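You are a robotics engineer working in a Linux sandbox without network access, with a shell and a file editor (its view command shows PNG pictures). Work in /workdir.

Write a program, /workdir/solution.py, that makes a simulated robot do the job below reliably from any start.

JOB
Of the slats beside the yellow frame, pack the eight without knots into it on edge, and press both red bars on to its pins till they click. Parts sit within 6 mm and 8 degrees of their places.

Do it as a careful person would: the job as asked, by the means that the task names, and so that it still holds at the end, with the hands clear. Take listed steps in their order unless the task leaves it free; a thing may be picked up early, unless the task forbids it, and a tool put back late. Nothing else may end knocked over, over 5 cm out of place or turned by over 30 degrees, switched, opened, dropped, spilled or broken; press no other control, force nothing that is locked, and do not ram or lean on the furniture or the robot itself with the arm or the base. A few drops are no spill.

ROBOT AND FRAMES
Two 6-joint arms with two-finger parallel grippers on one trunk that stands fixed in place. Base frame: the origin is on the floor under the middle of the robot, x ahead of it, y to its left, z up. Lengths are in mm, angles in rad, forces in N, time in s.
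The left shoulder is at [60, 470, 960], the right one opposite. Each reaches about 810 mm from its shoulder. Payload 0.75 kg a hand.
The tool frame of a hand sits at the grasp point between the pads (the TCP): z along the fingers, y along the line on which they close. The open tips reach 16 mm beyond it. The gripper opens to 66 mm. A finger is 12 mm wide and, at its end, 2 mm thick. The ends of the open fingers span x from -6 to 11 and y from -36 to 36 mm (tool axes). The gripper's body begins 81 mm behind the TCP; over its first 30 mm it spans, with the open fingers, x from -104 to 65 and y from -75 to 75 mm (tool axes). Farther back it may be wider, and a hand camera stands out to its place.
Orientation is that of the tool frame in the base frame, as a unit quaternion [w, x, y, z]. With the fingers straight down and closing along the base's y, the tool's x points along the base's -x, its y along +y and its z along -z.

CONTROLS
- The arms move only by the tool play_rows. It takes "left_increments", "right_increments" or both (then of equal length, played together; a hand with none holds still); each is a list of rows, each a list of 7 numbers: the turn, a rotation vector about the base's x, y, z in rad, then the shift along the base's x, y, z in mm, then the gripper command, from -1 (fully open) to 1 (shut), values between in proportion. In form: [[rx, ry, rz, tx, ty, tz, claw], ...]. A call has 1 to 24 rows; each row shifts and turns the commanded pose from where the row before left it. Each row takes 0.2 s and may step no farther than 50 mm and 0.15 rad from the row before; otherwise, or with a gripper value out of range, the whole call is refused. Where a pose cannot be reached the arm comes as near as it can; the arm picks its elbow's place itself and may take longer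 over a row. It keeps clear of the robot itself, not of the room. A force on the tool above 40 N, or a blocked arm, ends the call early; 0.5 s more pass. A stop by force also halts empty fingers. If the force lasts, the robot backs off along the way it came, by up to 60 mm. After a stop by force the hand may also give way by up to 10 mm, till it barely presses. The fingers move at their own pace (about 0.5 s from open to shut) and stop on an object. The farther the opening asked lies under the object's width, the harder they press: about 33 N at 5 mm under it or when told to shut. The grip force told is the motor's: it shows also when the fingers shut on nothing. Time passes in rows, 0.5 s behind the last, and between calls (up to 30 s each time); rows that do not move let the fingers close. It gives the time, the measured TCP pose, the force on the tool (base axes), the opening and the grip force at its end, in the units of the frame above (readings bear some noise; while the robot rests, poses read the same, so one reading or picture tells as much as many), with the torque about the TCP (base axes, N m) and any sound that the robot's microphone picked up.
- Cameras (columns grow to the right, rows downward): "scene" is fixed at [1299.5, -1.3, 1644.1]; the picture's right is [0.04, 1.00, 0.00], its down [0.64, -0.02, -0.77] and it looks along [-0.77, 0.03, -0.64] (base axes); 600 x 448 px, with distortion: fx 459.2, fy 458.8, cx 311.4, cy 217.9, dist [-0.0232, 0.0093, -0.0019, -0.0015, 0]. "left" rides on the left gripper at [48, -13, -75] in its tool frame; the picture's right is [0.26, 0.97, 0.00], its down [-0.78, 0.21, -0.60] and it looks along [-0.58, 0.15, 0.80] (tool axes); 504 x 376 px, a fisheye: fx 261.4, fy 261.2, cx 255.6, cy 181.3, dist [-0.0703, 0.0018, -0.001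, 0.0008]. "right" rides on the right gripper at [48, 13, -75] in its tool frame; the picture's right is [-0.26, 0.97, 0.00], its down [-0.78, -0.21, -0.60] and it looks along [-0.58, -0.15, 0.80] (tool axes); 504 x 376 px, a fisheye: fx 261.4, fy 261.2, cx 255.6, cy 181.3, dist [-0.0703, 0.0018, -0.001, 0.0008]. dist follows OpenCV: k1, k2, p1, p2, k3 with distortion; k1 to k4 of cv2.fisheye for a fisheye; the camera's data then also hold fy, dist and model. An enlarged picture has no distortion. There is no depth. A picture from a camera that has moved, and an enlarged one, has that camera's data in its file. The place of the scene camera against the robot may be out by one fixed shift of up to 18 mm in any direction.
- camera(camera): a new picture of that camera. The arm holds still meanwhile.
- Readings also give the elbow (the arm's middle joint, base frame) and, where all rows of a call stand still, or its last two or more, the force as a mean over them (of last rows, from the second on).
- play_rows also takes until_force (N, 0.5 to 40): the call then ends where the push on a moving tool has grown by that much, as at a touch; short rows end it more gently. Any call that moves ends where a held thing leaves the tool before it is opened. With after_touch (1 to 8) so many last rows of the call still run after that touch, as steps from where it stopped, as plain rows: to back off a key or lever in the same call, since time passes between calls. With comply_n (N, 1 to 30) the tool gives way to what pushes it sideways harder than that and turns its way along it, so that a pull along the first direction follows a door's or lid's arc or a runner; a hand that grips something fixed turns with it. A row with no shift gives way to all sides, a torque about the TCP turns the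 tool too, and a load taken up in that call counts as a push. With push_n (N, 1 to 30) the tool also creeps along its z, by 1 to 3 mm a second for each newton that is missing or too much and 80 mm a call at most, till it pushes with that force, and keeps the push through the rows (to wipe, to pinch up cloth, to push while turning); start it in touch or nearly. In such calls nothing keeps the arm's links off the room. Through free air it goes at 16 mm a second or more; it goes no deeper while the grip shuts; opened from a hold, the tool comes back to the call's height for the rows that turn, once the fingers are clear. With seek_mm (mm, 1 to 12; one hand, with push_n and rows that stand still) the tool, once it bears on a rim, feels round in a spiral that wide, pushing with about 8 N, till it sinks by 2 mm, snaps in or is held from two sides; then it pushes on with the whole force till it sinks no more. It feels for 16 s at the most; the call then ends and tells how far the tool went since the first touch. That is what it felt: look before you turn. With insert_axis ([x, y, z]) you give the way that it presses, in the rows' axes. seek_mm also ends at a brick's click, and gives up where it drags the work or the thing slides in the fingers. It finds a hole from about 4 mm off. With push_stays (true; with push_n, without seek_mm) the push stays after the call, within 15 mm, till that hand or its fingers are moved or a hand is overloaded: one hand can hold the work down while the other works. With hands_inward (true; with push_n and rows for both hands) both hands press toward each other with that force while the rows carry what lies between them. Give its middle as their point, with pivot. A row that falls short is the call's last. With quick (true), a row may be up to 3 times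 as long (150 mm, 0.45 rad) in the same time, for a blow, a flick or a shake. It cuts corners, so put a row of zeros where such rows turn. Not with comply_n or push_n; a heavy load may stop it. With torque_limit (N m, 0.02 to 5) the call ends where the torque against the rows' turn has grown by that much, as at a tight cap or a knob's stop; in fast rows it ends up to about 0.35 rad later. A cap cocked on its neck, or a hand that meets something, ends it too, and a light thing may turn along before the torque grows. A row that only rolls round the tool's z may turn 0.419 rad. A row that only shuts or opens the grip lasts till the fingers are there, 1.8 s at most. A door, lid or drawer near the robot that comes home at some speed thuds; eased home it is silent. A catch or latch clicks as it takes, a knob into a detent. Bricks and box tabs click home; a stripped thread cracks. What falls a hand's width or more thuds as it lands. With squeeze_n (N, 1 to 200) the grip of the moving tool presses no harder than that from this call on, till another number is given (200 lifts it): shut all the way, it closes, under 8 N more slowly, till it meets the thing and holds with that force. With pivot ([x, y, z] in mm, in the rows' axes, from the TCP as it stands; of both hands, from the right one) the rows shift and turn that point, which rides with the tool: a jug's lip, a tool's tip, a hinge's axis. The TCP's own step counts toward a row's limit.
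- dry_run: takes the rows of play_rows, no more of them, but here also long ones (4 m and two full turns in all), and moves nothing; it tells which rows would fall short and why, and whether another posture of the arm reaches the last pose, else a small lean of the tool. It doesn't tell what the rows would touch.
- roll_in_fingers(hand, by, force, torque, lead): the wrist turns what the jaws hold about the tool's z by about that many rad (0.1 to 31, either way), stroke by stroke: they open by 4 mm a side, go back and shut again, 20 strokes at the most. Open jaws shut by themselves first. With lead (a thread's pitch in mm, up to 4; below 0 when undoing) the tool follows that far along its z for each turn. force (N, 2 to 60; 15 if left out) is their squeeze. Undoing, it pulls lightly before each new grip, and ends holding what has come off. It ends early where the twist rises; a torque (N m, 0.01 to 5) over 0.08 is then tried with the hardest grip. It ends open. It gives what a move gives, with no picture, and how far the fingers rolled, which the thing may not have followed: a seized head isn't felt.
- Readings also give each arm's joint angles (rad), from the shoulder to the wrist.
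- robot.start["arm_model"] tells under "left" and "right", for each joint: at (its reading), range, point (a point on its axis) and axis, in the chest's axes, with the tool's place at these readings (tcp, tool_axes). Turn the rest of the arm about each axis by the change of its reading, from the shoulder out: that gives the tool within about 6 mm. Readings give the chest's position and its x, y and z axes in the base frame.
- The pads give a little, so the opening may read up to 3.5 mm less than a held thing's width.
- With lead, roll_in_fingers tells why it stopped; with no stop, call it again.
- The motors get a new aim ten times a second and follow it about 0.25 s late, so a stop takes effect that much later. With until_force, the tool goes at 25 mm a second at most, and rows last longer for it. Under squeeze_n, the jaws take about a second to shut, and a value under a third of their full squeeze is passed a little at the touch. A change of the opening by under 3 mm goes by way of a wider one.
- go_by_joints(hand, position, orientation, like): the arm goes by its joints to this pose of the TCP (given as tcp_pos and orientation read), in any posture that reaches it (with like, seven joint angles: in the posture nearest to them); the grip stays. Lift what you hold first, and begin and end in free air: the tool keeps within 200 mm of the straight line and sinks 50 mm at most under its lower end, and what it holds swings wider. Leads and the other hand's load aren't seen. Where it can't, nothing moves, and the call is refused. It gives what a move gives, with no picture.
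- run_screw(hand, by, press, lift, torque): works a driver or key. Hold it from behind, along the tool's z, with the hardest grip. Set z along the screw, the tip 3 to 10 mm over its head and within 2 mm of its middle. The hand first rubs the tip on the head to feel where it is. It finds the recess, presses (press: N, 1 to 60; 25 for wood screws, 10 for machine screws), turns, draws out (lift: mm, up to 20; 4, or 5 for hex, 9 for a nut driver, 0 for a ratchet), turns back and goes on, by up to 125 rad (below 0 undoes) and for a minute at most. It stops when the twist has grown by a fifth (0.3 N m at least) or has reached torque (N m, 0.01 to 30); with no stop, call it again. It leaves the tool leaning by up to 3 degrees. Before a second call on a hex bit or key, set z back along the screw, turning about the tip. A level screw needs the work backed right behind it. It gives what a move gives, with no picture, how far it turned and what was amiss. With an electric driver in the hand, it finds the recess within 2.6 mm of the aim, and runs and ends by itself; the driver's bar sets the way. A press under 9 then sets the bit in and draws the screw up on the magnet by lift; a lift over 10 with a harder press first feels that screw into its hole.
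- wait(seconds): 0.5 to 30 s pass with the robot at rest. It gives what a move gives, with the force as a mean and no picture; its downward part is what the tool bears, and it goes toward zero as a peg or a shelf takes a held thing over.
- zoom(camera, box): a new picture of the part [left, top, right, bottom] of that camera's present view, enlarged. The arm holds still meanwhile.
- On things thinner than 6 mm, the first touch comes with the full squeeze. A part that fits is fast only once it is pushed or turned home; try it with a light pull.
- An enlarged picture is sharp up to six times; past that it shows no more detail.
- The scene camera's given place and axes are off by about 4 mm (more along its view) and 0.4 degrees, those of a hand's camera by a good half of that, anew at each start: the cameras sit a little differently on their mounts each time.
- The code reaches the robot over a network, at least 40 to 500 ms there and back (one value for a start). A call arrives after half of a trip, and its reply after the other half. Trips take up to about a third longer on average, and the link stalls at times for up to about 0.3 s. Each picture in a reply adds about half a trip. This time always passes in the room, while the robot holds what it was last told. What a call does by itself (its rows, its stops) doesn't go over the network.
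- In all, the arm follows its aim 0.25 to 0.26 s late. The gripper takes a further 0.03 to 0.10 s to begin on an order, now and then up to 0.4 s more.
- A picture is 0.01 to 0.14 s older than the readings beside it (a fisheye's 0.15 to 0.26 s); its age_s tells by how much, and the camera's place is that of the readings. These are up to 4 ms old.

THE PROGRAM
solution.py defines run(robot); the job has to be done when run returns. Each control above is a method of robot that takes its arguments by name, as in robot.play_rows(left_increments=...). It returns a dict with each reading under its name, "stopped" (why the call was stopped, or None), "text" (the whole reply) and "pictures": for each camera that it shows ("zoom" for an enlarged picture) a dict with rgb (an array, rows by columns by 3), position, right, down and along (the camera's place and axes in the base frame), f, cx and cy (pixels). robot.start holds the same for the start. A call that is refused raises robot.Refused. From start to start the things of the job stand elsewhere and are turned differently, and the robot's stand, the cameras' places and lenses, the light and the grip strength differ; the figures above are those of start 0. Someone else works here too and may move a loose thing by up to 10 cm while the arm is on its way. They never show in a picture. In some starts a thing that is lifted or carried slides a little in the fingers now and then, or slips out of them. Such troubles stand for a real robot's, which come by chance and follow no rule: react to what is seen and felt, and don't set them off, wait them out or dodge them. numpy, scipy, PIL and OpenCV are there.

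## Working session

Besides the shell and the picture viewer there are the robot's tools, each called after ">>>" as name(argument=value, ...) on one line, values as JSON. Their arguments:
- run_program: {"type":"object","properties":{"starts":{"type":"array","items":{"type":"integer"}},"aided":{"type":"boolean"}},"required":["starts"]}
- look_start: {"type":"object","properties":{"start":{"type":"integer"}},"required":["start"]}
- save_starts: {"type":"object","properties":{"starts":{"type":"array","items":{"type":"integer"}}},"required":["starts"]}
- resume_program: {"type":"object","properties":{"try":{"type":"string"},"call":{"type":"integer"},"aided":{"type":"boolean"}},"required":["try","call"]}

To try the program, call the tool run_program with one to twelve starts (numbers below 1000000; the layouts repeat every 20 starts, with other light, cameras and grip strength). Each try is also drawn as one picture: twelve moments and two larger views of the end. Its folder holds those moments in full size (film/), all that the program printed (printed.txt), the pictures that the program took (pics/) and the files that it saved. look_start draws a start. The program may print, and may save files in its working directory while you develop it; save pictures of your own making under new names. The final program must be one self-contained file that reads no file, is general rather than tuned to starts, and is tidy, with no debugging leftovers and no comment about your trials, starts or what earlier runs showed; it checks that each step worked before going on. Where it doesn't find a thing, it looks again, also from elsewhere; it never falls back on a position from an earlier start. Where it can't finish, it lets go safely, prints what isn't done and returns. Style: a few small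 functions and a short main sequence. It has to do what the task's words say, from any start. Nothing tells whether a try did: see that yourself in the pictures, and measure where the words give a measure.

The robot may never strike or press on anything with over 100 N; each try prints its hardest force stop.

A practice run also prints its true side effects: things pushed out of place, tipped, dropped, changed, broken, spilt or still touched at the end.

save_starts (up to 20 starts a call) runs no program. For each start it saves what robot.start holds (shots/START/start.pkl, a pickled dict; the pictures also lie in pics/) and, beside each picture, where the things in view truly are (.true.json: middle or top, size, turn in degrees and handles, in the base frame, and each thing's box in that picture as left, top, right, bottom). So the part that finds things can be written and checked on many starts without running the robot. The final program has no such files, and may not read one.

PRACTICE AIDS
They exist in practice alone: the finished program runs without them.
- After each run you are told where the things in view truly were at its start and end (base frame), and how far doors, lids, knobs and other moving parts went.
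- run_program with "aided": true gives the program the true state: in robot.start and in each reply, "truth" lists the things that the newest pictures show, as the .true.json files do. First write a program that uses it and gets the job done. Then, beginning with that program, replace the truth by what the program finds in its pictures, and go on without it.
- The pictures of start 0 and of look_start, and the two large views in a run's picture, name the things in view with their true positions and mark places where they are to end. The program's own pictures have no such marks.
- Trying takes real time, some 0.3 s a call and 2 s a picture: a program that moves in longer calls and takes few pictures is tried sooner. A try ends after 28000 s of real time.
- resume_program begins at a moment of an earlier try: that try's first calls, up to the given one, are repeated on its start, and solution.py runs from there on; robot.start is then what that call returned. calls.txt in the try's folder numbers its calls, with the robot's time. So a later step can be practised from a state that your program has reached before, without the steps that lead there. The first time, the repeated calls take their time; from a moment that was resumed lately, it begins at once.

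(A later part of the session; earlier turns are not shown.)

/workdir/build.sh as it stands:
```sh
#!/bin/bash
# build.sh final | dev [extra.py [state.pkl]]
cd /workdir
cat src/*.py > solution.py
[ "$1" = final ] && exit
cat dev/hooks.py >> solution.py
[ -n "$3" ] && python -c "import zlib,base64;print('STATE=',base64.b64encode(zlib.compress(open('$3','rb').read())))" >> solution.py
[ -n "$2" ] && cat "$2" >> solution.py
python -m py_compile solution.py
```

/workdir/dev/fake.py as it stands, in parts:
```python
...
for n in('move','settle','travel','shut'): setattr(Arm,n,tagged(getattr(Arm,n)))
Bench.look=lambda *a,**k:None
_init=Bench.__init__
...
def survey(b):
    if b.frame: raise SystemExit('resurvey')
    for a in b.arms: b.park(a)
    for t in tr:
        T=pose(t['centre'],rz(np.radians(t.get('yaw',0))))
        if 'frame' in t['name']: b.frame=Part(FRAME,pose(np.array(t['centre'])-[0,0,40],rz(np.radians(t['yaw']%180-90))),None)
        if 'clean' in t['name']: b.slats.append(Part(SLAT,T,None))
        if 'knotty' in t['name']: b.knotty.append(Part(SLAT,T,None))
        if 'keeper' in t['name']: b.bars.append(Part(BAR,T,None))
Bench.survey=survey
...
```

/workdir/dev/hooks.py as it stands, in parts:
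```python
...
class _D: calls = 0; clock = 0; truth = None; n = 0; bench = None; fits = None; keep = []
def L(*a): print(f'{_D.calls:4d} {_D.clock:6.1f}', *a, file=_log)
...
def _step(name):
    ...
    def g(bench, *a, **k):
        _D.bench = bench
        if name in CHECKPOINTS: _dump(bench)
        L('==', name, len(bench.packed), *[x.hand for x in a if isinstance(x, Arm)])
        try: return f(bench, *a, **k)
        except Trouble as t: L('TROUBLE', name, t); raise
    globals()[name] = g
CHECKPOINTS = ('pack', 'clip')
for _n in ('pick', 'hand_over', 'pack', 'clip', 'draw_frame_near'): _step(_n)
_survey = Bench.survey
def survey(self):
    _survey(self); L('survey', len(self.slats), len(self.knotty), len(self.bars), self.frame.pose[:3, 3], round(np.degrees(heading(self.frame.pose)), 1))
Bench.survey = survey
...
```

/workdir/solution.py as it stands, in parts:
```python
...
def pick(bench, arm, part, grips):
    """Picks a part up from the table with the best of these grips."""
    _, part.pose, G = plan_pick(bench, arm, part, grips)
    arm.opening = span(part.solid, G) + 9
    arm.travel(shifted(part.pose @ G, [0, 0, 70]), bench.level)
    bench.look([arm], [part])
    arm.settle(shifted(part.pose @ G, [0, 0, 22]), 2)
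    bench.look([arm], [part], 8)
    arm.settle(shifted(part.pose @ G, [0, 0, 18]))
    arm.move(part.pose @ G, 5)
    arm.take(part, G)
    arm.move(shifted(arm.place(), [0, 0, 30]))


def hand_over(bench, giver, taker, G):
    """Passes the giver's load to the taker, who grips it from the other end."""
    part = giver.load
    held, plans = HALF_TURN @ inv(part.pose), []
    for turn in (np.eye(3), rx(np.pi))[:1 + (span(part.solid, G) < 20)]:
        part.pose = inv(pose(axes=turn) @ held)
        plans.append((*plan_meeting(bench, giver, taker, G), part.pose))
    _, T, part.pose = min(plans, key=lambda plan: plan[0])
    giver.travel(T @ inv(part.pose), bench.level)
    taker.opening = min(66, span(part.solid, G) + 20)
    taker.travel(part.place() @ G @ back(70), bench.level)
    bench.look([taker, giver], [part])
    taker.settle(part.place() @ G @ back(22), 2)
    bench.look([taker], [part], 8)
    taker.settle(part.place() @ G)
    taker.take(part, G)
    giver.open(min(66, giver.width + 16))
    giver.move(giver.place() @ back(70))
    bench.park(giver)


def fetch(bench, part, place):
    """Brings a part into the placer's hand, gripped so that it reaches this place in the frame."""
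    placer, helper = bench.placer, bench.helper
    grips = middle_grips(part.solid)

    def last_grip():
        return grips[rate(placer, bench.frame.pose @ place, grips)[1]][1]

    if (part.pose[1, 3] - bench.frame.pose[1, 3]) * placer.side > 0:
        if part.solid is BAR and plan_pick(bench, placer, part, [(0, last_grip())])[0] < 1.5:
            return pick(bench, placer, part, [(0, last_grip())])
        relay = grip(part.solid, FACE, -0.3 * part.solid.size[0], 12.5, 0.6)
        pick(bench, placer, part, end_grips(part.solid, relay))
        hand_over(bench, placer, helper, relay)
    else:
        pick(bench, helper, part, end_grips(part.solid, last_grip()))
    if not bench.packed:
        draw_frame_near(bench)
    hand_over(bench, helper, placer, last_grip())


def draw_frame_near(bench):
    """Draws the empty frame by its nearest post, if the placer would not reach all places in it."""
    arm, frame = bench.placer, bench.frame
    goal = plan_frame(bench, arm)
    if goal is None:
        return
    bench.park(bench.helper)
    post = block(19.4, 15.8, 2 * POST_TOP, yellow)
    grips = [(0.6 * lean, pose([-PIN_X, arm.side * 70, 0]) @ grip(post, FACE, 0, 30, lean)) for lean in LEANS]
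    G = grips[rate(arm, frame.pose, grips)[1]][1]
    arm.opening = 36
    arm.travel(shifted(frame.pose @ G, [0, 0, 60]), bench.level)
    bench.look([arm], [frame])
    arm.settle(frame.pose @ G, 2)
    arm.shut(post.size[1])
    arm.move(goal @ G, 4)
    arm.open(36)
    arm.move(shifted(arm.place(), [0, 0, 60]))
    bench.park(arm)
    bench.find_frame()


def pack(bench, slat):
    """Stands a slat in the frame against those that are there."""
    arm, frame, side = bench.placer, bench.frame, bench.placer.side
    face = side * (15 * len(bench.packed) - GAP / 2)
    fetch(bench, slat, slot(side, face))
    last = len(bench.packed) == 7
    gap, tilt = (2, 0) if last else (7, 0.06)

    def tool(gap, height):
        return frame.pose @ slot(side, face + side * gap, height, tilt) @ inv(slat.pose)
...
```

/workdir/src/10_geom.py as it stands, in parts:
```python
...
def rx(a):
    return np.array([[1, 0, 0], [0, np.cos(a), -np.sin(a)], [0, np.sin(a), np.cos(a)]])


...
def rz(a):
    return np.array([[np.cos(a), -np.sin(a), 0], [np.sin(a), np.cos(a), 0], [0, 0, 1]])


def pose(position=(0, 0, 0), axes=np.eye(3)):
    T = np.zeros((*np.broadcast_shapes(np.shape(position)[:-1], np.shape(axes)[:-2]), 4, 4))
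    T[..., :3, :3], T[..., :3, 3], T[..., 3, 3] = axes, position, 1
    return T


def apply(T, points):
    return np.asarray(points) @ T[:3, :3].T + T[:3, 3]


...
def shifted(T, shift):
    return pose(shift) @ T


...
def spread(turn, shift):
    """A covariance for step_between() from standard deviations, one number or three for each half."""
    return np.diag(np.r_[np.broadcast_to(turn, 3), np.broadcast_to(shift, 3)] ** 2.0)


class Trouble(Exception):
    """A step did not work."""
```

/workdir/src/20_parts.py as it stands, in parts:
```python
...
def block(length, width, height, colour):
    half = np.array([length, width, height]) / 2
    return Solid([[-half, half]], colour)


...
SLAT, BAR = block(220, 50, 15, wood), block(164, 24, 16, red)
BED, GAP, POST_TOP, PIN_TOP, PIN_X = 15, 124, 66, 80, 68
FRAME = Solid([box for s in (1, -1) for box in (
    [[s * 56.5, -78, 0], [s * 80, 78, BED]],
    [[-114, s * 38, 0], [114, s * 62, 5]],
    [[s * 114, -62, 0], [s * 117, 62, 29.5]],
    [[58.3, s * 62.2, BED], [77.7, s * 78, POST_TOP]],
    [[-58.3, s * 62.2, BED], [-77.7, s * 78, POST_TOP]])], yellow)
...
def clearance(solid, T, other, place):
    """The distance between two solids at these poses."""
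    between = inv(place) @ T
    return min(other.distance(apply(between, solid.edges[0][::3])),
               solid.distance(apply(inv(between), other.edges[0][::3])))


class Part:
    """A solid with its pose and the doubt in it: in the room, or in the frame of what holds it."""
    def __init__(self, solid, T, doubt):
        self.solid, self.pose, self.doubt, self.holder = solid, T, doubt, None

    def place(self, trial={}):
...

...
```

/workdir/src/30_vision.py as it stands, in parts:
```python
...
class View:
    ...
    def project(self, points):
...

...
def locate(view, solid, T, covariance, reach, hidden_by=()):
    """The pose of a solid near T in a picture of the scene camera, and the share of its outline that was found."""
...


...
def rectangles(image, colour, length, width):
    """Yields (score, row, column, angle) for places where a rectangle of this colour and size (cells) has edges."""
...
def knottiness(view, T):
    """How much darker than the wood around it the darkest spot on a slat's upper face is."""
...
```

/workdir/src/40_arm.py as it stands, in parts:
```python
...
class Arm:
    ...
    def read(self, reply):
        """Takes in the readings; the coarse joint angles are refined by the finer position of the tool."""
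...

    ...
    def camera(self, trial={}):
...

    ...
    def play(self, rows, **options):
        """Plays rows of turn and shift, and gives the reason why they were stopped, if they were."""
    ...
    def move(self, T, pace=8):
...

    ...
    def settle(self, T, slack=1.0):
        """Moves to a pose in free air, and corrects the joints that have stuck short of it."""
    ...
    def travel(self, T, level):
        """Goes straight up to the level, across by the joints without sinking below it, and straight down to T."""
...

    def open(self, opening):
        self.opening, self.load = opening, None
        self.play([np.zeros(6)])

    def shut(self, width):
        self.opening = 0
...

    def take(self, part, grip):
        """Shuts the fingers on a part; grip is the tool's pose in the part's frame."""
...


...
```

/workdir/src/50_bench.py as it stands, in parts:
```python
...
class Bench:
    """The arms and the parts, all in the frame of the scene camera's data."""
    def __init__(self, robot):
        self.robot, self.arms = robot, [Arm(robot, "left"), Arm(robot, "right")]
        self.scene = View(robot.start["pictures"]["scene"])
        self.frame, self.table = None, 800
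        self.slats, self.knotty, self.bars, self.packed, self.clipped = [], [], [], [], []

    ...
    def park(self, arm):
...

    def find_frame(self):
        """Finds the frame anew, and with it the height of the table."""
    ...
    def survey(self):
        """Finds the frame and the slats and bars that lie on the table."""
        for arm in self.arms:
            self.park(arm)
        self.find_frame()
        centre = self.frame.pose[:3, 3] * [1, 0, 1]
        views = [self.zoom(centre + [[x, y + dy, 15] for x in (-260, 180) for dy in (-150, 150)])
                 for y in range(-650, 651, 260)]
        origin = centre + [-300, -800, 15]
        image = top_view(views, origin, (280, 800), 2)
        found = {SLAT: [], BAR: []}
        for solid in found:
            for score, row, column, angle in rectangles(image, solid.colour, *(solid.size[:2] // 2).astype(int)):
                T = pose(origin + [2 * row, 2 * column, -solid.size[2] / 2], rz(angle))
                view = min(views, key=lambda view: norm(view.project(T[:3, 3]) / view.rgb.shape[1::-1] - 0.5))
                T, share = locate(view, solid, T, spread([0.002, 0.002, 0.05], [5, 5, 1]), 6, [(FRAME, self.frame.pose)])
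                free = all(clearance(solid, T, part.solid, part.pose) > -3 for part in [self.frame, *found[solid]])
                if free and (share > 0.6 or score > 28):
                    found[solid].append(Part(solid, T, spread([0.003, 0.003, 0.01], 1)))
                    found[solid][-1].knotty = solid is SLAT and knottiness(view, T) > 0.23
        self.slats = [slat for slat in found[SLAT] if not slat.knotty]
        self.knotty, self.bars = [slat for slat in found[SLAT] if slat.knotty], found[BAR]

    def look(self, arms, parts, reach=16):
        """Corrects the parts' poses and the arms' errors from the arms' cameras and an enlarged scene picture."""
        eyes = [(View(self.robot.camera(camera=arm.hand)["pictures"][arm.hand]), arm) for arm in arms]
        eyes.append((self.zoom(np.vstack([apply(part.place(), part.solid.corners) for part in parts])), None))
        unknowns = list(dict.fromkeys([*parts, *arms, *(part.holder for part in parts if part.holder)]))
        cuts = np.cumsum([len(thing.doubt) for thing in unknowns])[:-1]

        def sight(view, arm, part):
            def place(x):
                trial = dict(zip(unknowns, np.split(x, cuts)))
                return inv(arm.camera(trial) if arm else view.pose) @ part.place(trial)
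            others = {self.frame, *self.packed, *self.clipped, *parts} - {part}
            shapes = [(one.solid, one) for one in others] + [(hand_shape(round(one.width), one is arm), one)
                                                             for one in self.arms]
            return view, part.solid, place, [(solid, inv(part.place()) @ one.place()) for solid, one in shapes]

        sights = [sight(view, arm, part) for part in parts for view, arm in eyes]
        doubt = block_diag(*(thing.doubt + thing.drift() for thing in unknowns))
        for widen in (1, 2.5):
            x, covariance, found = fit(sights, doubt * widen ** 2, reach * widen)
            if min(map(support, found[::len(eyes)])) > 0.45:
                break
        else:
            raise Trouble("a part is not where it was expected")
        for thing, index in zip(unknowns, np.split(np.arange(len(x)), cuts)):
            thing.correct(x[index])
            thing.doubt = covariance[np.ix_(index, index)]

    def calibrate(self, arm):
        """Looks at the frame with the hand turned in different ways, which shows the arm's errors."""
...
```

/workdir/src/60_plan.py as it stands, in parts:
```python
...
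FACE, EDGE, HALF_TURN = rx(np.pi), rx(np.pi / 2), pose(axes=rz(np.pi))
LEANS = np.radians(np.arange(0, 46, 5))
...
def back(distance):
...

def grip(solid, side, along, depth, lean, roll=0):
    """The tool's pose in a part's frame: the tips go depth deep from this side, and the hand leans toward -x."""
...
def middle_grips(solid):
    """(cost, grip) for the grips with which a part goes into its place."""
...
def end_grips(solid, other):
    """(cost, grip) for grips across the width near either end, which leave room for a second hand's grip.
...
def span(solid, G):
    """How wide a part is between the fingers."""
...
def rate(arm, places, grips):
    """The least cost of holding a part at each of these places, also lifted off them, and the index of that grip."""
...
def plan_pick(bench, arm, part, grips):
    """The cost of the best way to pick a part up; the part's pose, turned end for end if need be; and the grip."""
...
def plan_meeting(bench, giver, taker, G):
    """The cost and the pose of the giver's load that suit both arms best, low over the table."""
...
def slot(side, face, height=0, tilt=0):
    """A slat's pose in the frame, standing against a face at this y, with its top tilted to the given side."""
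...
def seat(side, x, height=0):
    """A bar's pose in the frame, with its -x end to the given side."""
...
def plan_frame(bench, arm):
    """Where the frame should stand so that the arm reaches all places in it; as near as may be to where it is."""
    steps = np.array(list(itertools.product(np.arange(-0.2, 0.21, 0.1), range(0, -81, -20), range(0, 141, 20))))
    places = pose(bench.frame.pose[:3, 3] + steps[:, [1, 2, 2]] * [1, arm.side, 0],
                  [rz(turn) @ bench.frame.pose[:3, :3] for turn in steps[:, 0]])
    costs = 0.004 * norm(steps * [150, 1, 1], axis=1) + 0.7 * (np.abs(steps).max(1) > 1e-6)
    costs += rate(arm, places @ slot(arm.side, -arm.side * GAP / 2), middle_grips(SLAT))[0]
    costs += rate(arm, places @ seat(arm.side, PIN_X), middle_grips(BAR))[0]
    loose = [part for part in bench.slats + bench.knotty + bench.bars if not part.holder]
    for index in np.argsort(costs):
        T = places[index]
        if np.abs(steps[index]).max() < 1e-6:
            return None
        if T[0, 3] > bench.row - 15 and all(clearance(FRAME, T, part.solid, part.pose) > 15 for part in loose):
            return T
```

```bash
cd /workdir && for d in runs/010_*; do echo $d; grep -vE "calibrate|settle| move | open " $d/log.txt | cut -c13-200 | sed 's/  */ /g' | grep -vE "^(left|right|chest|clock)|^$" | head -60; done
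```

```text
runs/010_start18
survey 8 2 3 [442.9 100.4 808.3] 1.1
== pick 1 right
look007 pick r 0.98/126 0.98/61 cam [-0.4 -0. -0.1 3.8 0.8 -1.7] bar[-0. 0. 0. 0.4 0.1 -0. ]
look008 pick r 0.98/97 0.97/31 cam [-0.2 0.1 -0.1 1. 0.5 -0.1] bar[-0. 0. 0.1 0.3 -0.1 0.1]
 shut r 23.6 25.2 [-0. 0. -0. -0.1 -0.1 -0.1]
== hand_over 1 right left
look009 hand_over l 0.99/133 0.81/62 0.95/105 cam [-0.1 0.6 0.4 1.3 4.2 -1.2] bar[-0.2 -0.4 0. -0.1 -0.1 -0. ]
look010 hand_over l 0.99/132 0.95/106 cam [-0.1 0.1 -0.2 0.5 0.6 0.3] bar[-0. -0.1 -0.1 -0.4 -0. 0.2]
 shut l 23.0 25.5 [-0.1 -0.5 0.2 1.5 -1.1 0.3]
look011 main l 0.97/67 1.00/86 0.88/306 0.93/452 cam [ 0.1 0.4 -0. 0.2 0.3 -0.8] bar[ 0.1 0.3 -0.1 0.9 0. -0.1] frame[-0. -0. -0. 0.2 -0. 0.1]
look012 main l 1.00/66 1.00/86 0.87/320 0.94/433 cam [-0. 0.1 -0. 0.2 0. -0.1] bar[ 0. 0.1 -0. 0. -0. -0. ] frame[-0. -0. 0. 0. 0. 0.]
above [68.9 0. 90.9] [-0.1 -0.3 0.1] F [10.2 -6.2 -1.7] 23.0
4 [67.7 0.7 77. ] [-0. 0. -0.] F [-2.6 0.2 1.4] 23.0
down5 [68.4 0.1 75.7] [-0.3 -0.2 -0. ] F [ 0.7 -0.5 5.1] 23.0
REPLY play_rows None ['heard: snap']
down10 [68.5 -0. 74.5] [-0.6 -0.1 -0.1] F [ 0.2 1.8 14.1] 23.0
down15 [68.6 -0.1 74.4] [-0.9 -0.2 -0.1] F [-3.3 5.1 18.3] 23.0
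down20 [68.7 -0.2 74.3] [-1.3 -0.4 -0. ] F [-5.2 6.2 19.5] 23.0
down25 [68.8 -0.3 74.2] [-1.5 -0.4 -0.1] F [-7.7 7.4 24.1] 23.0
down30 [70.3 -1.8 73.9] [-2.1 -0.9 -0.1] F [-8.5 8.5 27.5] 23.0
down35 [71. -2.7 73.3] [-2.3 -1.2 -0.3] F [-10.2 9.9 29.7] 23.0
down40 [71.6 -3.5 72.7] [-2.6 -1.5 -0.3] F [-11.8 10.3 31.9] 23.1
look013 main l 1.00/67 1.00/85 0.93/274 0.97/417 cam [ 0. -2.5 0.1 -3.5 0. -1.4] bar[-0.1 -2.5 0. 0. 0. -1.4] frame[-0. -0. -0.5 2.6 -1.9 0.1]
seen [68.1 0.1 74.7] [-0. -1.5 0.1] F [-11.8 10.3 31.9] 23.1
== pick 1 left
look014 pick l 1.00/42 0.96/113 cam [ 0.2 -0.3 0.3 -8.8 22.9 -1.9] bar[-0.1 -0.3 -0.5 -8.8 16.8 3.5]
look015 pick l 1.00/123 0.98/107 cam [ 0.2 0.1 -0.1 -4.1 0.1 0.1] bar[-0.1 -0. 0. -0.9 1.4 -0.4]
 shut l 23.2 24.8 [ 0. -0.1 0. 0.1 0.2 -0.3]
look016 main l 0.98/61 1.00/95 0.70/274 0.97/450 cam [ 0. -0.4 0. -1.1 -0.1 0.2] bar[-0. -0.3 0. 0.4 -0. -0.2] frame[ 0. -0. 0.4 -0.7 1. 0. ]
look017 main l 0.95/62 1.00/95 0.82/277 0.96/449 cam [-0.2 0.1 -0.1 0.1 0. -0.2] bar[ 0.1 0.1 -0. 0. -0.1 -0.1] frame[ 0. -0. 0. 0. 0.1 -0. ]
above [-68.4 1.3 88. ] [0.3 0.2 0.1] F [ 1.2 -1.2 2.3] 23.2
4 [-68.2 0.6 76.2] [ 0.1 0. -0. ] F [ 2.1 -1.8 2.4] 23.2
REPLY play_rows None ['heard: snap']
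push5 [-67.9 0.1 74.7] [-0.2 -0.2 -0. ] F [-0.6 2. 4.8] 23.2
push10 [-67.8 0. 74.6] [-0.3 -0.3 -0. ] F [-2. 1.7 10.5] 23.2
push15 [-67.7 -0.1 74.5] [-0.4 -0.4 -0. ] F [-2.1 4.2 15.8] 23.2
push20 [-67.6 -0.2 74.4] [-0.6 -0.5 -0. ] F [-4.2 6.6 20.2] 23.2
push28 [-67.4 -0.3 74.3] [-0.8 -0.7 -0.1] F [-6.1 9.8 29.6] 23.2
look018 main l 0.98/62 1.00/95 0.96/220 0.97/398 cam [-0. -0.9 -0. -1.1 0.1 0.5] bar[ 0. -0.8 -0. -0.1 0.1 -0.1] frame[ 0. 0. 0. 0. -0.1 0.1]
seen [-68.3 0.1 74.7] [ 0.1 -0.7 -0.1] F [-6.1 9.8 29.6] 23.2
runs/010_start2
survey 8 2 2 [447.3 84.9 803.6] -0.9
== pick 1 right
look007 pick r 0.97/125 0.94/53 cam [ 0.3 0.1 -0.1 -4. 1.2 -1.9] bar[-0. -0. 0.1 0.1 -0.4 0.1]
look008 pick r 0.98/93 0.53/60 cam [-0.2 -0. 0. -0. 0.7 -0.8] bar[-0. -0. -0. 0.1 1.4 0.1]
 shut r 23.3 22.8 [-0. -0.1 0. 0. 0. -0.4]
== hand_over 1 right left
look009 hand_over l 0.99/134 0.96/56 0.92/39 cam [ 0.6 0.4 0.2 1.4 -1.5 0.4] bar[ 0.3 -0.3 0.1 0.4 -0.1 0.2]
look010 hand_over l 0.98/130 0.50/16 cam [ 0.6 0.2 0. 0. -0.8 -1.5] bar[ 0.2 -0.2 0.1 0.2 -0. -0.6]
 shut l 23.1 22.8 [ 0. 0. -0. -0.2 -0.1 -0.1]
look011 main l 0.97/67 1.00/70 0.88/316 0.93/509 cam [ 0.1 -0.1 0. 1.3 -0. -0.2] bar[-0.1 -0. -0. -1.2 -0. -0.6] frame[-0. 0. 0. 0. 0. -0.]
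look012 main l 0.91/66 0.99/69 0.91/301 0.94/499 cam [ 0.1 0. -0. 0.4 -0.1 0.2] bar[-0.1 0. -0.1 -0.3 0. -0. ] frame[-0. 0. -0. -0. -0. 0.]
above [69.1 -0.4 92.1] [-0.4 -0.3 -0.1] F [11.1 -7.1 0.4] 23.1
4 [67.8 0.1 78.1] [ 0.1 -0.2 0. ] F [ 0.2 -0.6 2.4] 23.1
REPLY play_rows None ['heard: snap']
down5 [68.3 0.5 73.9] [-0.1 -0.1 0.3] F [-5.3 3.6 2.1] 23.0
down10 [68.5 0.4 73.8] [-0.2 -0.1 0.2] F [-7.5 5.5 8.4] 23.0
down15 [68.7 0.3 73.7] [-0.4 -0.1 0.2] F [-6.7 6.8 13.9] 23.0
down20 [69.2 -0.5 73.6] [-0.7 -0.3 -0.1] F [-6. 8. 20.] 23.1
down25 [70. -1.3 73.3] [-1.1 -0.7 -0.1] F [-5.9 7.9 22.4] 23.1
down30 [70.4 -1.9 72.8] [-1.5 -1. -0.2] F [-7.6 8.6 26. ] 23.1
down35 [71.4 -3.2 71.4] [-1.8 -1.4 -0.2] F [-8.2 8.7 27.2] 23.1
down40 [71.6 -4.3 69.8] [-2.1 -1.6 -0. ] F [-8.7 8.9 28.1] 23.0
look013 main l 0.98/64 0.99/69 0.90/262 0.95/489 cam [ 0.2 -0.2 -0. 0.9 0. -2.9] bar[-0.1 -0.2 -0.1 0.1 0.2 -2.4] frame[-0. 0. -0.5 2.6 -2.1 0. ]
seen [68.2 -0.1 72.8] [-1.8 -1.5 0.5] F [-8.7 8.9 28.1] 23.0
== pick 1 left
look014 pick l 0.98/128 0.97/117 cam [ 0.3 0.1 0.2 -1.1 0.8 -0.6] bar[-0. 0. -0.2 0.3 0.1 -0.2]
look015 pick l 1.00/128 0.91/109 cam [ 0.1 0.1 -0. -0.2 -0.7 -0.3] bar[-0. -0. 0.1 0. 0.1 0.1]
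 shut l 23.3 23.3 [ 0. -0. 0. -0.2 0. -0.3]
look016 main l 0.98/61 0.79/56 0.67/261 0.91/451 cam [ 0.1 0.5 -0.1 2.1 -0.5 -0.5] bar[-0.1 0.5 -0.1 -1.4 -0.2 -0.1] frame[-0. 0. 0.5 -1.7 1.8 0. ]
look017 main l 0.87/61 0.91/57 0.78/279 0.95/427 cam [ 0.1 -0.1 0. 0.2 -0. 0.3] bar[-0.1 -0.1 0. -0.3 0. 0.2] frame[ 0. 0. 0. 0.1 0. -0. ]
above [-68.2 0. 90.3] [-0.1 0. -0.2] F [ 4.6 -5.6 -2.9] 23.3
4 [-68.1 0. 77.8] [0.1 0.1 0.1] F [ 1.1 -0.2 1.9] 23.3
REPLY play_rows None ['heard: snap']
push5 [-68. 0.6 74.2] [ 0.1 0.1 -0.1] F [-0.6 1.5 7.5] 23.3
push10 [-67.9 0.5 74.2] [ 0.1 0. -0.1] F [ 0.1 1.4 10. ] 23.3
push15 [-67.8 0.4 74.2] [-0. -0.1 -0. ] F [-1.1 2.3 16.4] 23.3
push20 [-67.7 0.3 74.1] [-0.3 -0.3 -0.1] F [-3.2 5.1 20.2] 23.4
push28 [-67.5 -0.4 72.7] [-0.8 -0.8 -0.1] F [-8.2 10.9 27.5] 23.1
look018 main l 1.00/60 0.93/55 0.94/212 0.95/390 cam [ 0.1 -0.5 -0. -0.5 -0.2 -1.3] bar[-0.1 -0.5 -0. -0.3 -0. -1.5] frame[-0. 0. -0. 0.1 -0. -0. ]
seen [-67.9 0.2 74.5] [-0.3 -0.6 -0. ] F [-8.2 10.9 27.5] 23.1
```

```bash
cd /workdir && cat > src/70_steps.py <<'E'


# ---------------------------------------------------------------- the steps

def pick(bench, arm, part, grips):
    """Picks a part up from the table with the best of these grips."""
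    _, part.pose, G = plan_pick(bench, arm, part, grips)
    arm.opening = span(part.solid, G) + 9
    arm.travel(shifted(part.pose @ G, [0, 0, 70]), bench.level)
    bench.look([arm], [part])
    arm.move(shifted(part.pose @ G, [0, 0, 34]))
    bench.look([arm], [part], 8)
    arm.settle(shifted(part.pose @ G, [0, 0, 18]))
    arm.move(part.pose @ G, 5)
    arm.take(part, G)
    bench.loose.remove(part)
    arm.move(shifted(arm.place(), [0, 0, 30]))


def hand_over(bench, giver, taker, G):
    """Passes the giver's load to the taker, who grips it from the other end."""
    part = giver.load
    held, plans = inv(part.pose), []
    held = HALF_TURN @ held if held[0, 3] < 0 else held
    for turn in (np.eye(3), rx(np.pi))[:1 + (span(part.solid, G) < 20)]:
        part.pose = inv(pose(axes=turn) @ held)
        plans.append((*plan_meeting(bench, giver, taker, G), part.pose))
    _, T, part.pose = min(plans, key=lambda plan: plan[0])
    giver.travel(T @ inv(part.pose), bench.level)
    taker.opening = min(66, span(part.solid, G) + 20)
    taker.travel(part.place() @ G @ back(70), bench.level)
    bench.look([taker, giver], [part])
    taker.settle(part.place() @ G @ back(22), 2)
    bench.look([taker], [part], 8)
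    taker.settle(part.place() @ G)
    taker.take(part, G)
    giver.open(min(66, giver.width + 16))
    giver.move(giver.place() @ back(70))
    bench.park(giver)


def fetch(bench, part, place):
    """Brings a part into the placer's hand, gripped so that it reaches this place in the frame."""
    placer, helper = bench.placer, bench.helper
    grips = middle_grips(part.solid)
    relay = grip(part.solid, FACE, -0.3 * part.solid.size[0], 12.5, 0.6)

    def last_grip():
        return grips[rate(placer, bench.frame.pose @ place, grips)[1]][1]

    if not part.holder:
        ways = [(0, helper, end_grips(part.solid, last_grip())), (1, placer, end_grips(part.solid, relay))]
        ways += [(0, placer, [(0, last_grip())])] * (part.solid is BAR)
        _, arm, options = min(ways, key=lambda way: way[0] + plan_pick(bench, way[1], part, way[2])[0])
        pick(bench, arm, part, options)
    if part.holder is placer and abs(inv(part.pose)[0, 3]) > 30:
        hand_over(bench, placer, helper, relay)
    if part.holder is helper:
        if not bench.packed:
            draw_frame_near(bench)
        hand_over(bench, helper, placer, last_grip())


def draw_frame_near(bench):
    """Draws the empty frame by its nearest post, if the placer would not reach all places in it."""
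    arm, frame = bench.placer, bench.frame
    goal = plan_frame(bench, arm)
    if goal is None:
        return
    bench.park(bench.helper)
    post = block(19.4, 15.8, 2 * POST_TOP, yellow)
    grips = [(0.6 * lean, pose([-PIN_X, arm.side * 70, 0]) @ grip(post, FACE, 0, 30, lean)) for lean in LEANS]
    G = grips[rate(arm, frame.pose, grips)[1]][1]
    arm.opening = 36
    arm.travel(shifted(frame.pose @ G, [0, 0, 60]), bench.level)
    bench.look([arm], [frame])
    arm.settle(frame.pose @ G, 2)
    arm.shut(post.size[1])
    arm.move(goal @ G, 4)
    arm.open(36)
    arm.move(shifted(arm.place(), [0, 0, 60]))
    bench.park(arm)
    bench.find_frame()


def pack(bench, slat):
    """Stands a slat in the frame against those that are there."""
    arm, frame, side = bench.placer, bench.frame, bench.placer.side
    face = side * (15 * len(bench.packed) - GAP / 2)
    fetch(bench, slat, slot(side, face))
    last = len(bench.packed) == 7
    gap, tilt = (2.3, 0) if last else (7, 0.05)

    def tool(gap, height):
        return frame.pose @ slot(side, face + side * gap, height, tilt) @ inv(slat.pose)

    arm.travel(tool(gap, 76), bench.level)
    bench.look([arm], [slat, frame])
    tips = apply(inv(slat.pose), [[-6, 0, 16], [6, 0, 16]])
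    height = 27 - tips[:, 1].min() if bench.packed else 3
    if last:
        arm.settle(tool(gap, 58))
        bench.look([arm], [slat, frame], 6)
        arm.settle(tool(gap, 56), 0.7)
        arm.move(tool(gap, height), 4)
    else:
        arm.settle(tool(gap, 60), 2)
        arm.move(tool(gap, height + 14))
        bench.look([arm], [slat, frame], 6)
        arm.settle(tool(4, height))
        arm.move(tool(-3, height), 3)
    arm.open(24)
    slat.holder, slat.pose, slat.doubt = frame, slot(side, face), spread(0.02, 2)
    arm.move(shifted(arm.place(), [0, 0, 45]))
    arm.open(66)
    bench.look([arm], [slat, frame], 10)
    bench.packed.append(slat)
    bench.park(arm)


def clip(bench, bar):
    """Sets a bar on the far pins, or else on the near ones, and presses it till it clicks."""
    arm, frame, side = bench.placer, bench.frame, bench.placer.side
    x = -PIN_X if bench.clipped else PIN_X
    fetch(bench, bar, seat(side, x))

    def tool(height):
        return frame.pose @ seat(side, x, height) @ inv(bar.pose)

    arm.travel(tool(34), bench.level)
    bench.look([arm], [bar, frame])
    arm.settle(tool(19))
    bench.look([arm], [bar, frame], 6)
    arm.settle(tool(17), 0.7)
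    arm.move(tool(4), 3)
    if not any(arm.press(force) for force in (10, 16, 22)):
        raise Trouble("a bar does not click")
    arm.open(40)
    bar.holder, bar.pose = frame, seat(side, x)
    bench.clipped.append(bar)
    arm.withdraw()
    bench.look([arm], [bar, frame], 10)
    bench.park(arm)


def next_part(bench):
    """The part that is in a hand, or else the slat nearest to the frame, or else a bar."""
    held = [arm.load for arm in bench.arms if arm.load]
    solid = SLAT if len(bench.packed) < 8 else BAR
    wanted = held or [part for part in bench.loose if part.solid is solid and not part.knotty]
    if not wanted:
        raise Trouble(f"no more {'slats without knots' if solid is SLAT else 'bars'} are found")
    return min(wanted, key=lambda part: abs(part.pose[1, 3] - bench.frame.pose[1, 3] - 30 * bench.placer.side))


def recover(bench):
    """Clears the hands away and looks everything over."""
    for arm in sorted(bench.arms, key=lambda arm: bool(arm.load)):
        if not arm.load or arm.width < 6:
            arm.open(min(66, max(arm.width + 10, 30)))
        arm.withdraw()
    bench.survey()


def run(robot):
    bench = Bench(robot)
    bench.survey()
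    bench.row = np.median([part.pose[0, 3] for part in bench.loose])
    bench.helper, bench.placer = sorted(bench.arms, key=lambda arm: arm.side * bench.frame.pose[1, 3])
    for arm in bench.arms:
        bench.calibrate(arm)
    troubles = 0
    while len(bench.clipped) < 2 and troubles < 4:
        try:
            part = next_part(bench)
            (pack if part.solid is SLAT else clip)(bench, part)
        except Trouble as trouble:
            print(trouble)
            troubles += 1
            recover(bench)
E
python - <<'E'
s=open('/workdir/src/40_arm.py').read()
s=s.replace('''    def open(self, opening):''','''    def press(self, force):
        """Presses straight down with this force, and tells whether something clicked."""
        self.play([np.zeros(6)] * 8, push_n=force, insert_axis=[0, 0, -1])
        self.aim = None
        return "snap" in self.reply["text"] or "click" in self.reply["text"]

    def withdraw(self):
        """Draws the hand back and up, wherever it is aimed."""
        self.play([np.r_[0, 0, 0, [0, 0, 7] - 3 * self.place()[:3, 2]]] * 7)
        self.aim = None

    def open(self, opening):''')
open('/workdir/src/40_arm.py','w').write(s)
s=open('/workdir/src/50_bench.py').read()
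s=s.replace("self.slats, self.knotty, self.bars, self.packed, self.clipped = [], [], [], [], []","self.loose, self.packed, self.clipped = [], [], []")
a=s.index("        found = {SLAT"); b=s.index("    def look(")
s=s[:a]+'''        self.loose = []
        for solid in SLAT, BAR:
            for score, row, column, angle in rectangles(image, solid.colour, *(solid.size[:2] // 2).astype(int)):
                T = pose(origin + [2 * row, 2 * column, -solid.size[2] / 2], rz(angle))
                view = min(views, key=lambda view: norm(view.project(T[:3, 3]) / view.rgb.shape[1::-1] - 0.5))
                T, share = locate(view, solid, T, spread([0.002, 0.002, 0.05], [5, 5, 1]), 6, [(FRAME, self.frame.pose)])
                part = Part(solid, T, spread([0.003, 0.003, 0.01], 1))
                part.knotty = solid is SLAT and knottiness(view, T) > 0.23
                free = all(clearance(solid, T, one.solid, one.place()) > -3 for one in [self.frame, *self.loose])
                if free and (share > 0.6 or part.knotty and score > 28):
                    self.loose.append(part)

'''+s[b:]
open('/workdir/src/50_bench.py','w').write(s)
s=open('/workdir/src/60_plan.py').read()
s=s.replace("    loose = [part for part in bench.slats + bench.knotty + bench.bars if not part.holder]\n","").replace("for part in loose)","for part in bench.loose)")
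open('/workdir/src/60_plan.py','w').write(s)
s=open('/workdir/src/20_parts.py').read()
s=s.replace("self.solid, self.pose, self.doubt, self.holder = solid, T, doubt, None","self.solid, self.pose, self.doubt, self.holder, self.knotty = solid, T, doubt, None, False")
open('/workdir/src/20_parts.py','w').write(s)
s=open('/workdir/dev/hooks.py').read()
s=s.replace("len(self.slats), len(self.knotty), len(self.bars),","[sum(p.solid is o and p.knotty == k for p in self.loose) for o, k in ((SLAT, 0), (SLAT, 1), (BAR, 0))],")
s=s.replace("        except Trouble as t: L('TROUBLE', name, t); raise","""        except Trouble as t:
            if not hasattr(t, 'told'):
                t.told = 1; L('TROUBLE', name, t); r = bench.robot.camera(camera='scene'); Image.fromarray(r['pictures']['scene']['rgb']).save(f'trouble{_D.calls}.jpg')
                L('   truth', *[f"{x['name'][:3]}{x['centre']}/{x.get('yaw')}/{x.get('tilt')}" for x in r.get('truth') or [] if 'slat' in x['name'] or 'bar' in x['name']])
            raise""")
open('/workdir/dev/hooks.py','w').write(s)
s=open('/workdir/dev/fake.py').read()
s=s.replace("b.slats.append","b.loose.append").replace("b.bars.append","b.loose.append").replace("b.knotty.append(Part(SLAT,T,None))","b.loose.append(Part(SLAT,T,None)); b.loose[-1].knotty=True")
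s=s.replace("Bench.look=lambda","Arm.press=lambda *a:True\nBench.look=lambda")
open('/workdir/dev/fake.py','w').write(s)
E
(python dev/fake.py 16 11 7 > /tmp/a.txt & python dev/fake.py 0 10 18 > /tmp/b.txt; wait); cat /tmp/a.txt /tmp/b.txt | sed "s/'//g; s/hand_over/ho/g; s/array//g"; ./build.sh dev
```

```text
the right arm does not reach
FAIL SystemExit(resurvey) pick8.travel
16 937 24 {strain: (-101.76, pick8.travel), q4: (0.58, calibrate0.travel), q5: (0.27, ho6.travel), q2: (0.81, ho4.travel), z: (1.9, pick6.move), hf: (19.75, calibrate0.travel), hh: (30.93, ho6.settle), hl: (39.04, ho3.travel)}
    r55/0 l66/34 (drag, ([-40., -80.]), -6) re2/25 r55/0 l66/34 re2/20 l88/15 re1/15 r55/0 l66/34 re1/15 r55/0 l66/34 re1/10 l88/0 re0/5 l73/0 re0/0 l73/0 re0/0 r2/30
11 1046 27 {strain: (-0.86, pick8.move), q4: (0.36, pick8.travel), q5: (0.15, ho3.travel), q2: (0.44, pack0.travel), z: (1.85, pick4.move), hf: (5.38, pack0.move), hh: (25.14, take7.shut), hl: (36.83, ho5.travel)}
    r73/15 l66/34 (drag, ([-20., -80.]), -11) re4/45 r55/0 l66/34 re4/45 l88/15 re3/40 r73/0 l66/34 re3/35 l73/15 re2/30 r55/0 l66/34 re2/25 l73/0 re2/20 l55/0 re1/15 r4/45 l66/45 r1/15
7 998 27 {strain: (-0.43, pick8.move), q4: (0.49, pick8.move), q5: (0.18, ho7.travel), q2: (0.44, ho2.travel), z: (1.26, pick1.move), hf: (11.25, pick0.settle), hh: (11.74, take8.shut), hl: (37.67, ho3.travel)}
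    l88/45 r66/34 (drag, ([-40.,  80.]), 6) le1/10 l88/45 r66/34 le0/5 r88/45 le0/5 l55/0 r66/34 le0/0 l55/0 r66/34 le0/0 r88/0 le0/0 r73/0 le0/0 r88/0 le0/0 l1/15 r66/45 l0/0
0 1014 25 {strain: (-1.32, pick8.move), q4: (0.3, pick8.travel), q5: (0.26, ho4.travel), q2: (0.73, clip8.move), z: (1.91, pick7.move), hf: (17.5, take3.shut), hh: (11.71, take8.shut), hl: (38.16, ho2.travel)}
    l55/0 r66/34 le2/30 r88/0 le2/25 l55/0 r66/34 le2/20 l55/0 r66/34 le2/20 r73/0 le1/15 r73/0 le1/15 l55/0 r66/34 le1/10 r73/0 le1/10 l4/45 r66/45 l0/0
10 1009 26 {strain: (-1.07, pick8.move), q4: (0.34, ho8.travel), q5: (0.13, pick4.travel), q2: (0.56, ho1.travel), z: (1.91, pick4.move), hf: (13.03, take0.shut), hh: (11.7, ho8.settle), hl: (38.25, ho2.travel)}
    l73/0 r66/34 (drag, ([-60.,  80.]), 11) le2/30 l55/0 r66/34 le2/25 l55/0 r66/34 le2/20 r88/15 le1/15 l73/0 r66/34 le1/15 r88/0 le1/10 r73/0 le1/10 r88/0 le0/5 l4/45 r66/45 l0/0
18 997 27 {strain: (-0.37, pick1.travel), q4: (0.42, calibrate0.travel), q5: (0.17, ho2.travel), q2: (0.75, pick1.travel), z: (1.96, pick3.move), hf: (16.8, ho2.settle), hh: (11.72, ho8.settle), hl: (39.34, ho2.travel)}
    l55/0 r66/34 le2/20 r55/15 le1/15 l55/0 r66/34 le1/10 r73/0 le0/5 l55/0 r66/34 le0/5 l55/0 r66/34 le0/0 r73/0 le0/0 r73/0 le0/0 l2/25 r66/45 l0/0
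```

```bash
cd /workdir && ls && cat build.sh && wc -l src/*.py dev/*.py && cat src/10_geom.py src/20_parts.py
```

```text
__pycache__
build.sh
dev
fitframe.py
mont.py
pics
runs
shots
solution.py
src
start0
#!/bin/bash
# build.sh final | dev [extra.py [state.pkl]]
cd /workdir
cat src/*.py > solution.py
[ "$1" = final ] && exit
cat dev/hooks.py >> solution.py
[ -n "$3" ] && python -c "import zlib,base64;print('STATE=',base64.b64encode(zlib.compress(open('$3','rb').read())))" >> solution.py
[ -n "$2" ] && cat "$2" >> solution.py
python -m py_compile solution.py
   59 src/10_geom.py
  106 src/20_parts.py
  180 src/30_vision.py
  199 src/40_arm.py
   98 src/50_bench.py
  105 src/60_plan.py
  180 src/70_steps.py
   26 dev/base0.py
   73 dev/fake.py
  114 dev/hooks.py
   47 dev/kin0.py
   48 dev/kin1.py
   17 dev/lib.py
   15 dev/t1.py
    6 dev/t10.py
   40 dev/t2.py
   11 dev/t3.py
   32 dev/t4.py
   10 dev/t5.py
   28 dev/t6.py
   23 dev/t7.py
   20 dev/t8.py
   35 dev/t9.py
   84 dev/vis0.py
 1556 total
import functools
import itertools

import cv2
import numpy as np
from numpy.linalg import inv, norm
from scipy.linalg import block_diag
from scipy.spatial.transform import Rotation


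# ---------------------------------------------------------------- poses (4 x 4 matrices, mm and rad)

def rx(a):
    return np.array([[1, 0, 0], [0, np.cos(a), -np.sin(a)], [0, np.sin(a), np.cos(a)]])


def ry(a):
    return np.array([[np.cos(a), 0, np.sin(a)], [0, 1, 0], [-np.sin(a), 0, np.cos(a)]])


def rz(a):
    return np.array([[np.cos(a), -np.sin(a), 0], [np.sin(a), np.cos(a), 0], [0, 0, 1]])


def pose(position=(0, 0, 0), axes=np.eye(3)):
    T = np.zeros((*np.broadcast_shapes(np.shape(position)[:-1], np.shape(axes)[:-2]), 4, 4))
    T[..., :3, :3], T[..., :3, 3], T[..., 3, 3] = axes, position, 1
    return T


def apply(T, points):
    return np.asarray(points) @ T[:3, :3].T + T[:3, 3]


def nudged(T, step):
    """T turned about its own origin by step[:3] and shifted by step[3:], both in the outer axes."""
    return pose(T[:3, 3] + step[3:], cv2.Rodrigues(np.array(step[:3], float))[0] @ T[:3, :3])


def shifted(T, shift):
    return pose(shift) @ T


def step_between(A, B):
    return np.r_[Rotation.from_matrix(B[:3, :3] @ A[:3, :3].T).as_rotvec(), B[:3, 3] - A[:3, 3]]


def heading(T):
    return np.arctan2(T[1, 0], T[0, 0])


def spread(turn, shift):
    """A covariance for step_between() from standard deviations, one number or three for each half."""
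    return np.diag(np.r_[np.broadcast_to(turn, 3), np.broadcast_to(shift, 3)] ** 2.0)


class Trouble(Exception):
    """A step did not work."""


# ---------------------------------------------------------------- the parts

def yellow(rgb):
    return np.clip(((rgb[..., :2].min(-1) - rgb[..., 2]) / (rgb.sum(-1) + 30) - 0.09) / 0.05, 0, 1)


def red(rgb):
    return np.clip(((rgb[..., 0] - rgb[..., 1:].max(-1)) / (rgb.sum(-1) + 30) - 0.14) / 0.08, 0, 1)


def wood(rgb):
    warm = (rgb[..., 0] - rgb[..., 2] + np.clip(rgb[..., 0] - 225, 0, 20)) / (rgb.sum(-1) + 30)
    return np.clip(warm / 0.03, 0, 1) * np.clip((rgb[..., 0] - 60) / 30, 0, 1) * (1 - yellow(rgb)) * (1 - red(rgb))


class Solid:
    """A part made of boxes, with its colour and with points along its edges."""

    def __init__(self, boxes, colour):
        self.boxes, self.colour = np.sort(np.array(boxes, float), axis=1), colour
        self.size = np.ptp(self.boxes.reshape(-1, 3), axis=0)
        self.corners = np.array([c for box in self.boxes for c in itertools.product(*box.T)])
        rows = []
        for box, axis, u, v in itertools.product(self.boxes, range(3), (0, 1), (0, 1)):
            along, a, b = np.roll(np.eye(3), -axis, axis=0)
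            count = max(1, int(np.ptp(box @ along) / 3.5))
            for t in (np.arange(count) + 0.5) / count:
                point = (box[0] + t * (box[1] - box[0])) * along + box[u] * a + box[v] * b
                rows.append([point, along, (2 * u - 1) * a + (2 * v - 1) * b])
        self.edges = np.array(rows).transpose(1, 0, 2)

    def hit(self, eye, points, until=np.inf):
        """Which rays from the eye through these points meet the solid (before until, 1 being the point)."""
        t = (self.boxes[None] - eye) / (points - eye + 1e-9)[:, None, None]
        enter, leave = t.min(2).max(-1), t.max(2).min(-1)
        return ((enter < leave) & (leave > 0) & (enter < until)).any(1)

    def distance(self, points):
        """How near these points come to the solid; below zero where one is inside."""
        beyond = np.maximum(self.boxes[:, 0] - points[:, None], points[:, None] - self.boxes[:, 1])
        return (norm(np.maximum(beyond, 0), axis=-1) + np.minimum(beyond.max(-1), 0)).min()

    def outline(self, eye):
        """Points of the outline as seen from the eye, its direction there and its outward normal."""
        points, along, outward = self.edges
        normal = np.cross(points - eye, along)
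        normal *= (np.sign((normal * outward).sum(1)) / (norm(normal, axis=1) + 1e-9))[:, None]
        keep = ~self.hit(eye, points + 1.2 * normal) & self.hit(eye, points - 0.3 * normal)
        return points[keep], along[keep], normal[keep]


def block(length, width, height, colour):
    half = np.array([length, width, height]) / 2
    return Solid([[-half, half]], colour)


# Slats and bars have their origin in the middle. The frame has it on the table, with x along the packed slats.
SLAT, BAR = block(220, 50, 15, wood), block(164, 24, 16, red)
BED, GAP, POST_TOP, PIN_TOP, PIN_X = 15, 124, 66, 80, 68
FRAME = Solid([box for s in (1, -1) for box in (
    [[s * 56.5, -78, 0], [s * 80, 78, BED]],
    [[-114, s * 38, 0], [114, s * 62, 5]],
    [[s * 114, -62, 0], [s * 117, 62, 29.5]],
    [[58.3, s * 62.2, BED], [77.7, s * 78, POST_TOP]],
    [[-58.3, s * 62.2, BED], [-77.7, s * 78, POST_TOP]])], yellow)

PINS = Solid([[[x - 4, y - 4, POST_TOP], [x + 4, y + 4, PIN_TOP]] for x in (-PIN_X, PIN_X) for y in (-70, 70)], None)


@functools.cache
def hand_shape(opening, fingers_only=False):
    """The room that a hand takes up, in its tool frame: body, camera, block, and the fingers as stepped wedges."""
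    boxes = [] if fingers_only else [[[-35, -75, -112], [35, 75, -81]], [[-35, -45, -200], [35, 45, -112]],
                                     [[35, -36, -115], [68, 36, -72]], [[-104, -22, -140], [-35, 22, -98]]]
    for side, back in itertools.product((1, -1), np.arange(0, 90, 10)):
        wide, thick = min(7 + 0.36 * back, 32), min(3 + 0.3 * back, 25)
        boxes.append([[-wide, side * opening / 2, 16 - back], [wide, side * (opening / 2 + thick), 6 - back]])
    return Solid(boxes, None)


def clearance(solid, T, other, place):
    """The distance between two solids at these poses."""
    between = inv(place) @ T
    return min(other.distance(apply(between, solid.edges[0][::3])),
               solid.distance(apply(inv(between), other.edges[0][::3])))


class Part:
    """A solid with its pose and the doubt in it: in the room, or in the frame of what holds it."""

    def __init__(self, solid, T, doubt):
        self.solid, self.pose, self.doubt, self.holder, self.knotty = solid, T, doubt, None, False

    def place(self, trial={}):
        T = nudged(self.pose, trial[self]) if self in trial else self.pose
        return self.holder.place(trial) @ T if self.holder else T

    def correct(self, step):
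        self.pose = nudged(self.pose, step)

    def drift(self):
        """The doubt that is added before each look: a part slides between the pads or on what bears it."""
        if self.holder and not isinstance(self.holder, Part):
            return spread([0.002, 0.04, 0.002], [2, 0.1, 2])
        return spread([0.0005, 0.0005, 0.02], [2, 2, 0.1])
```

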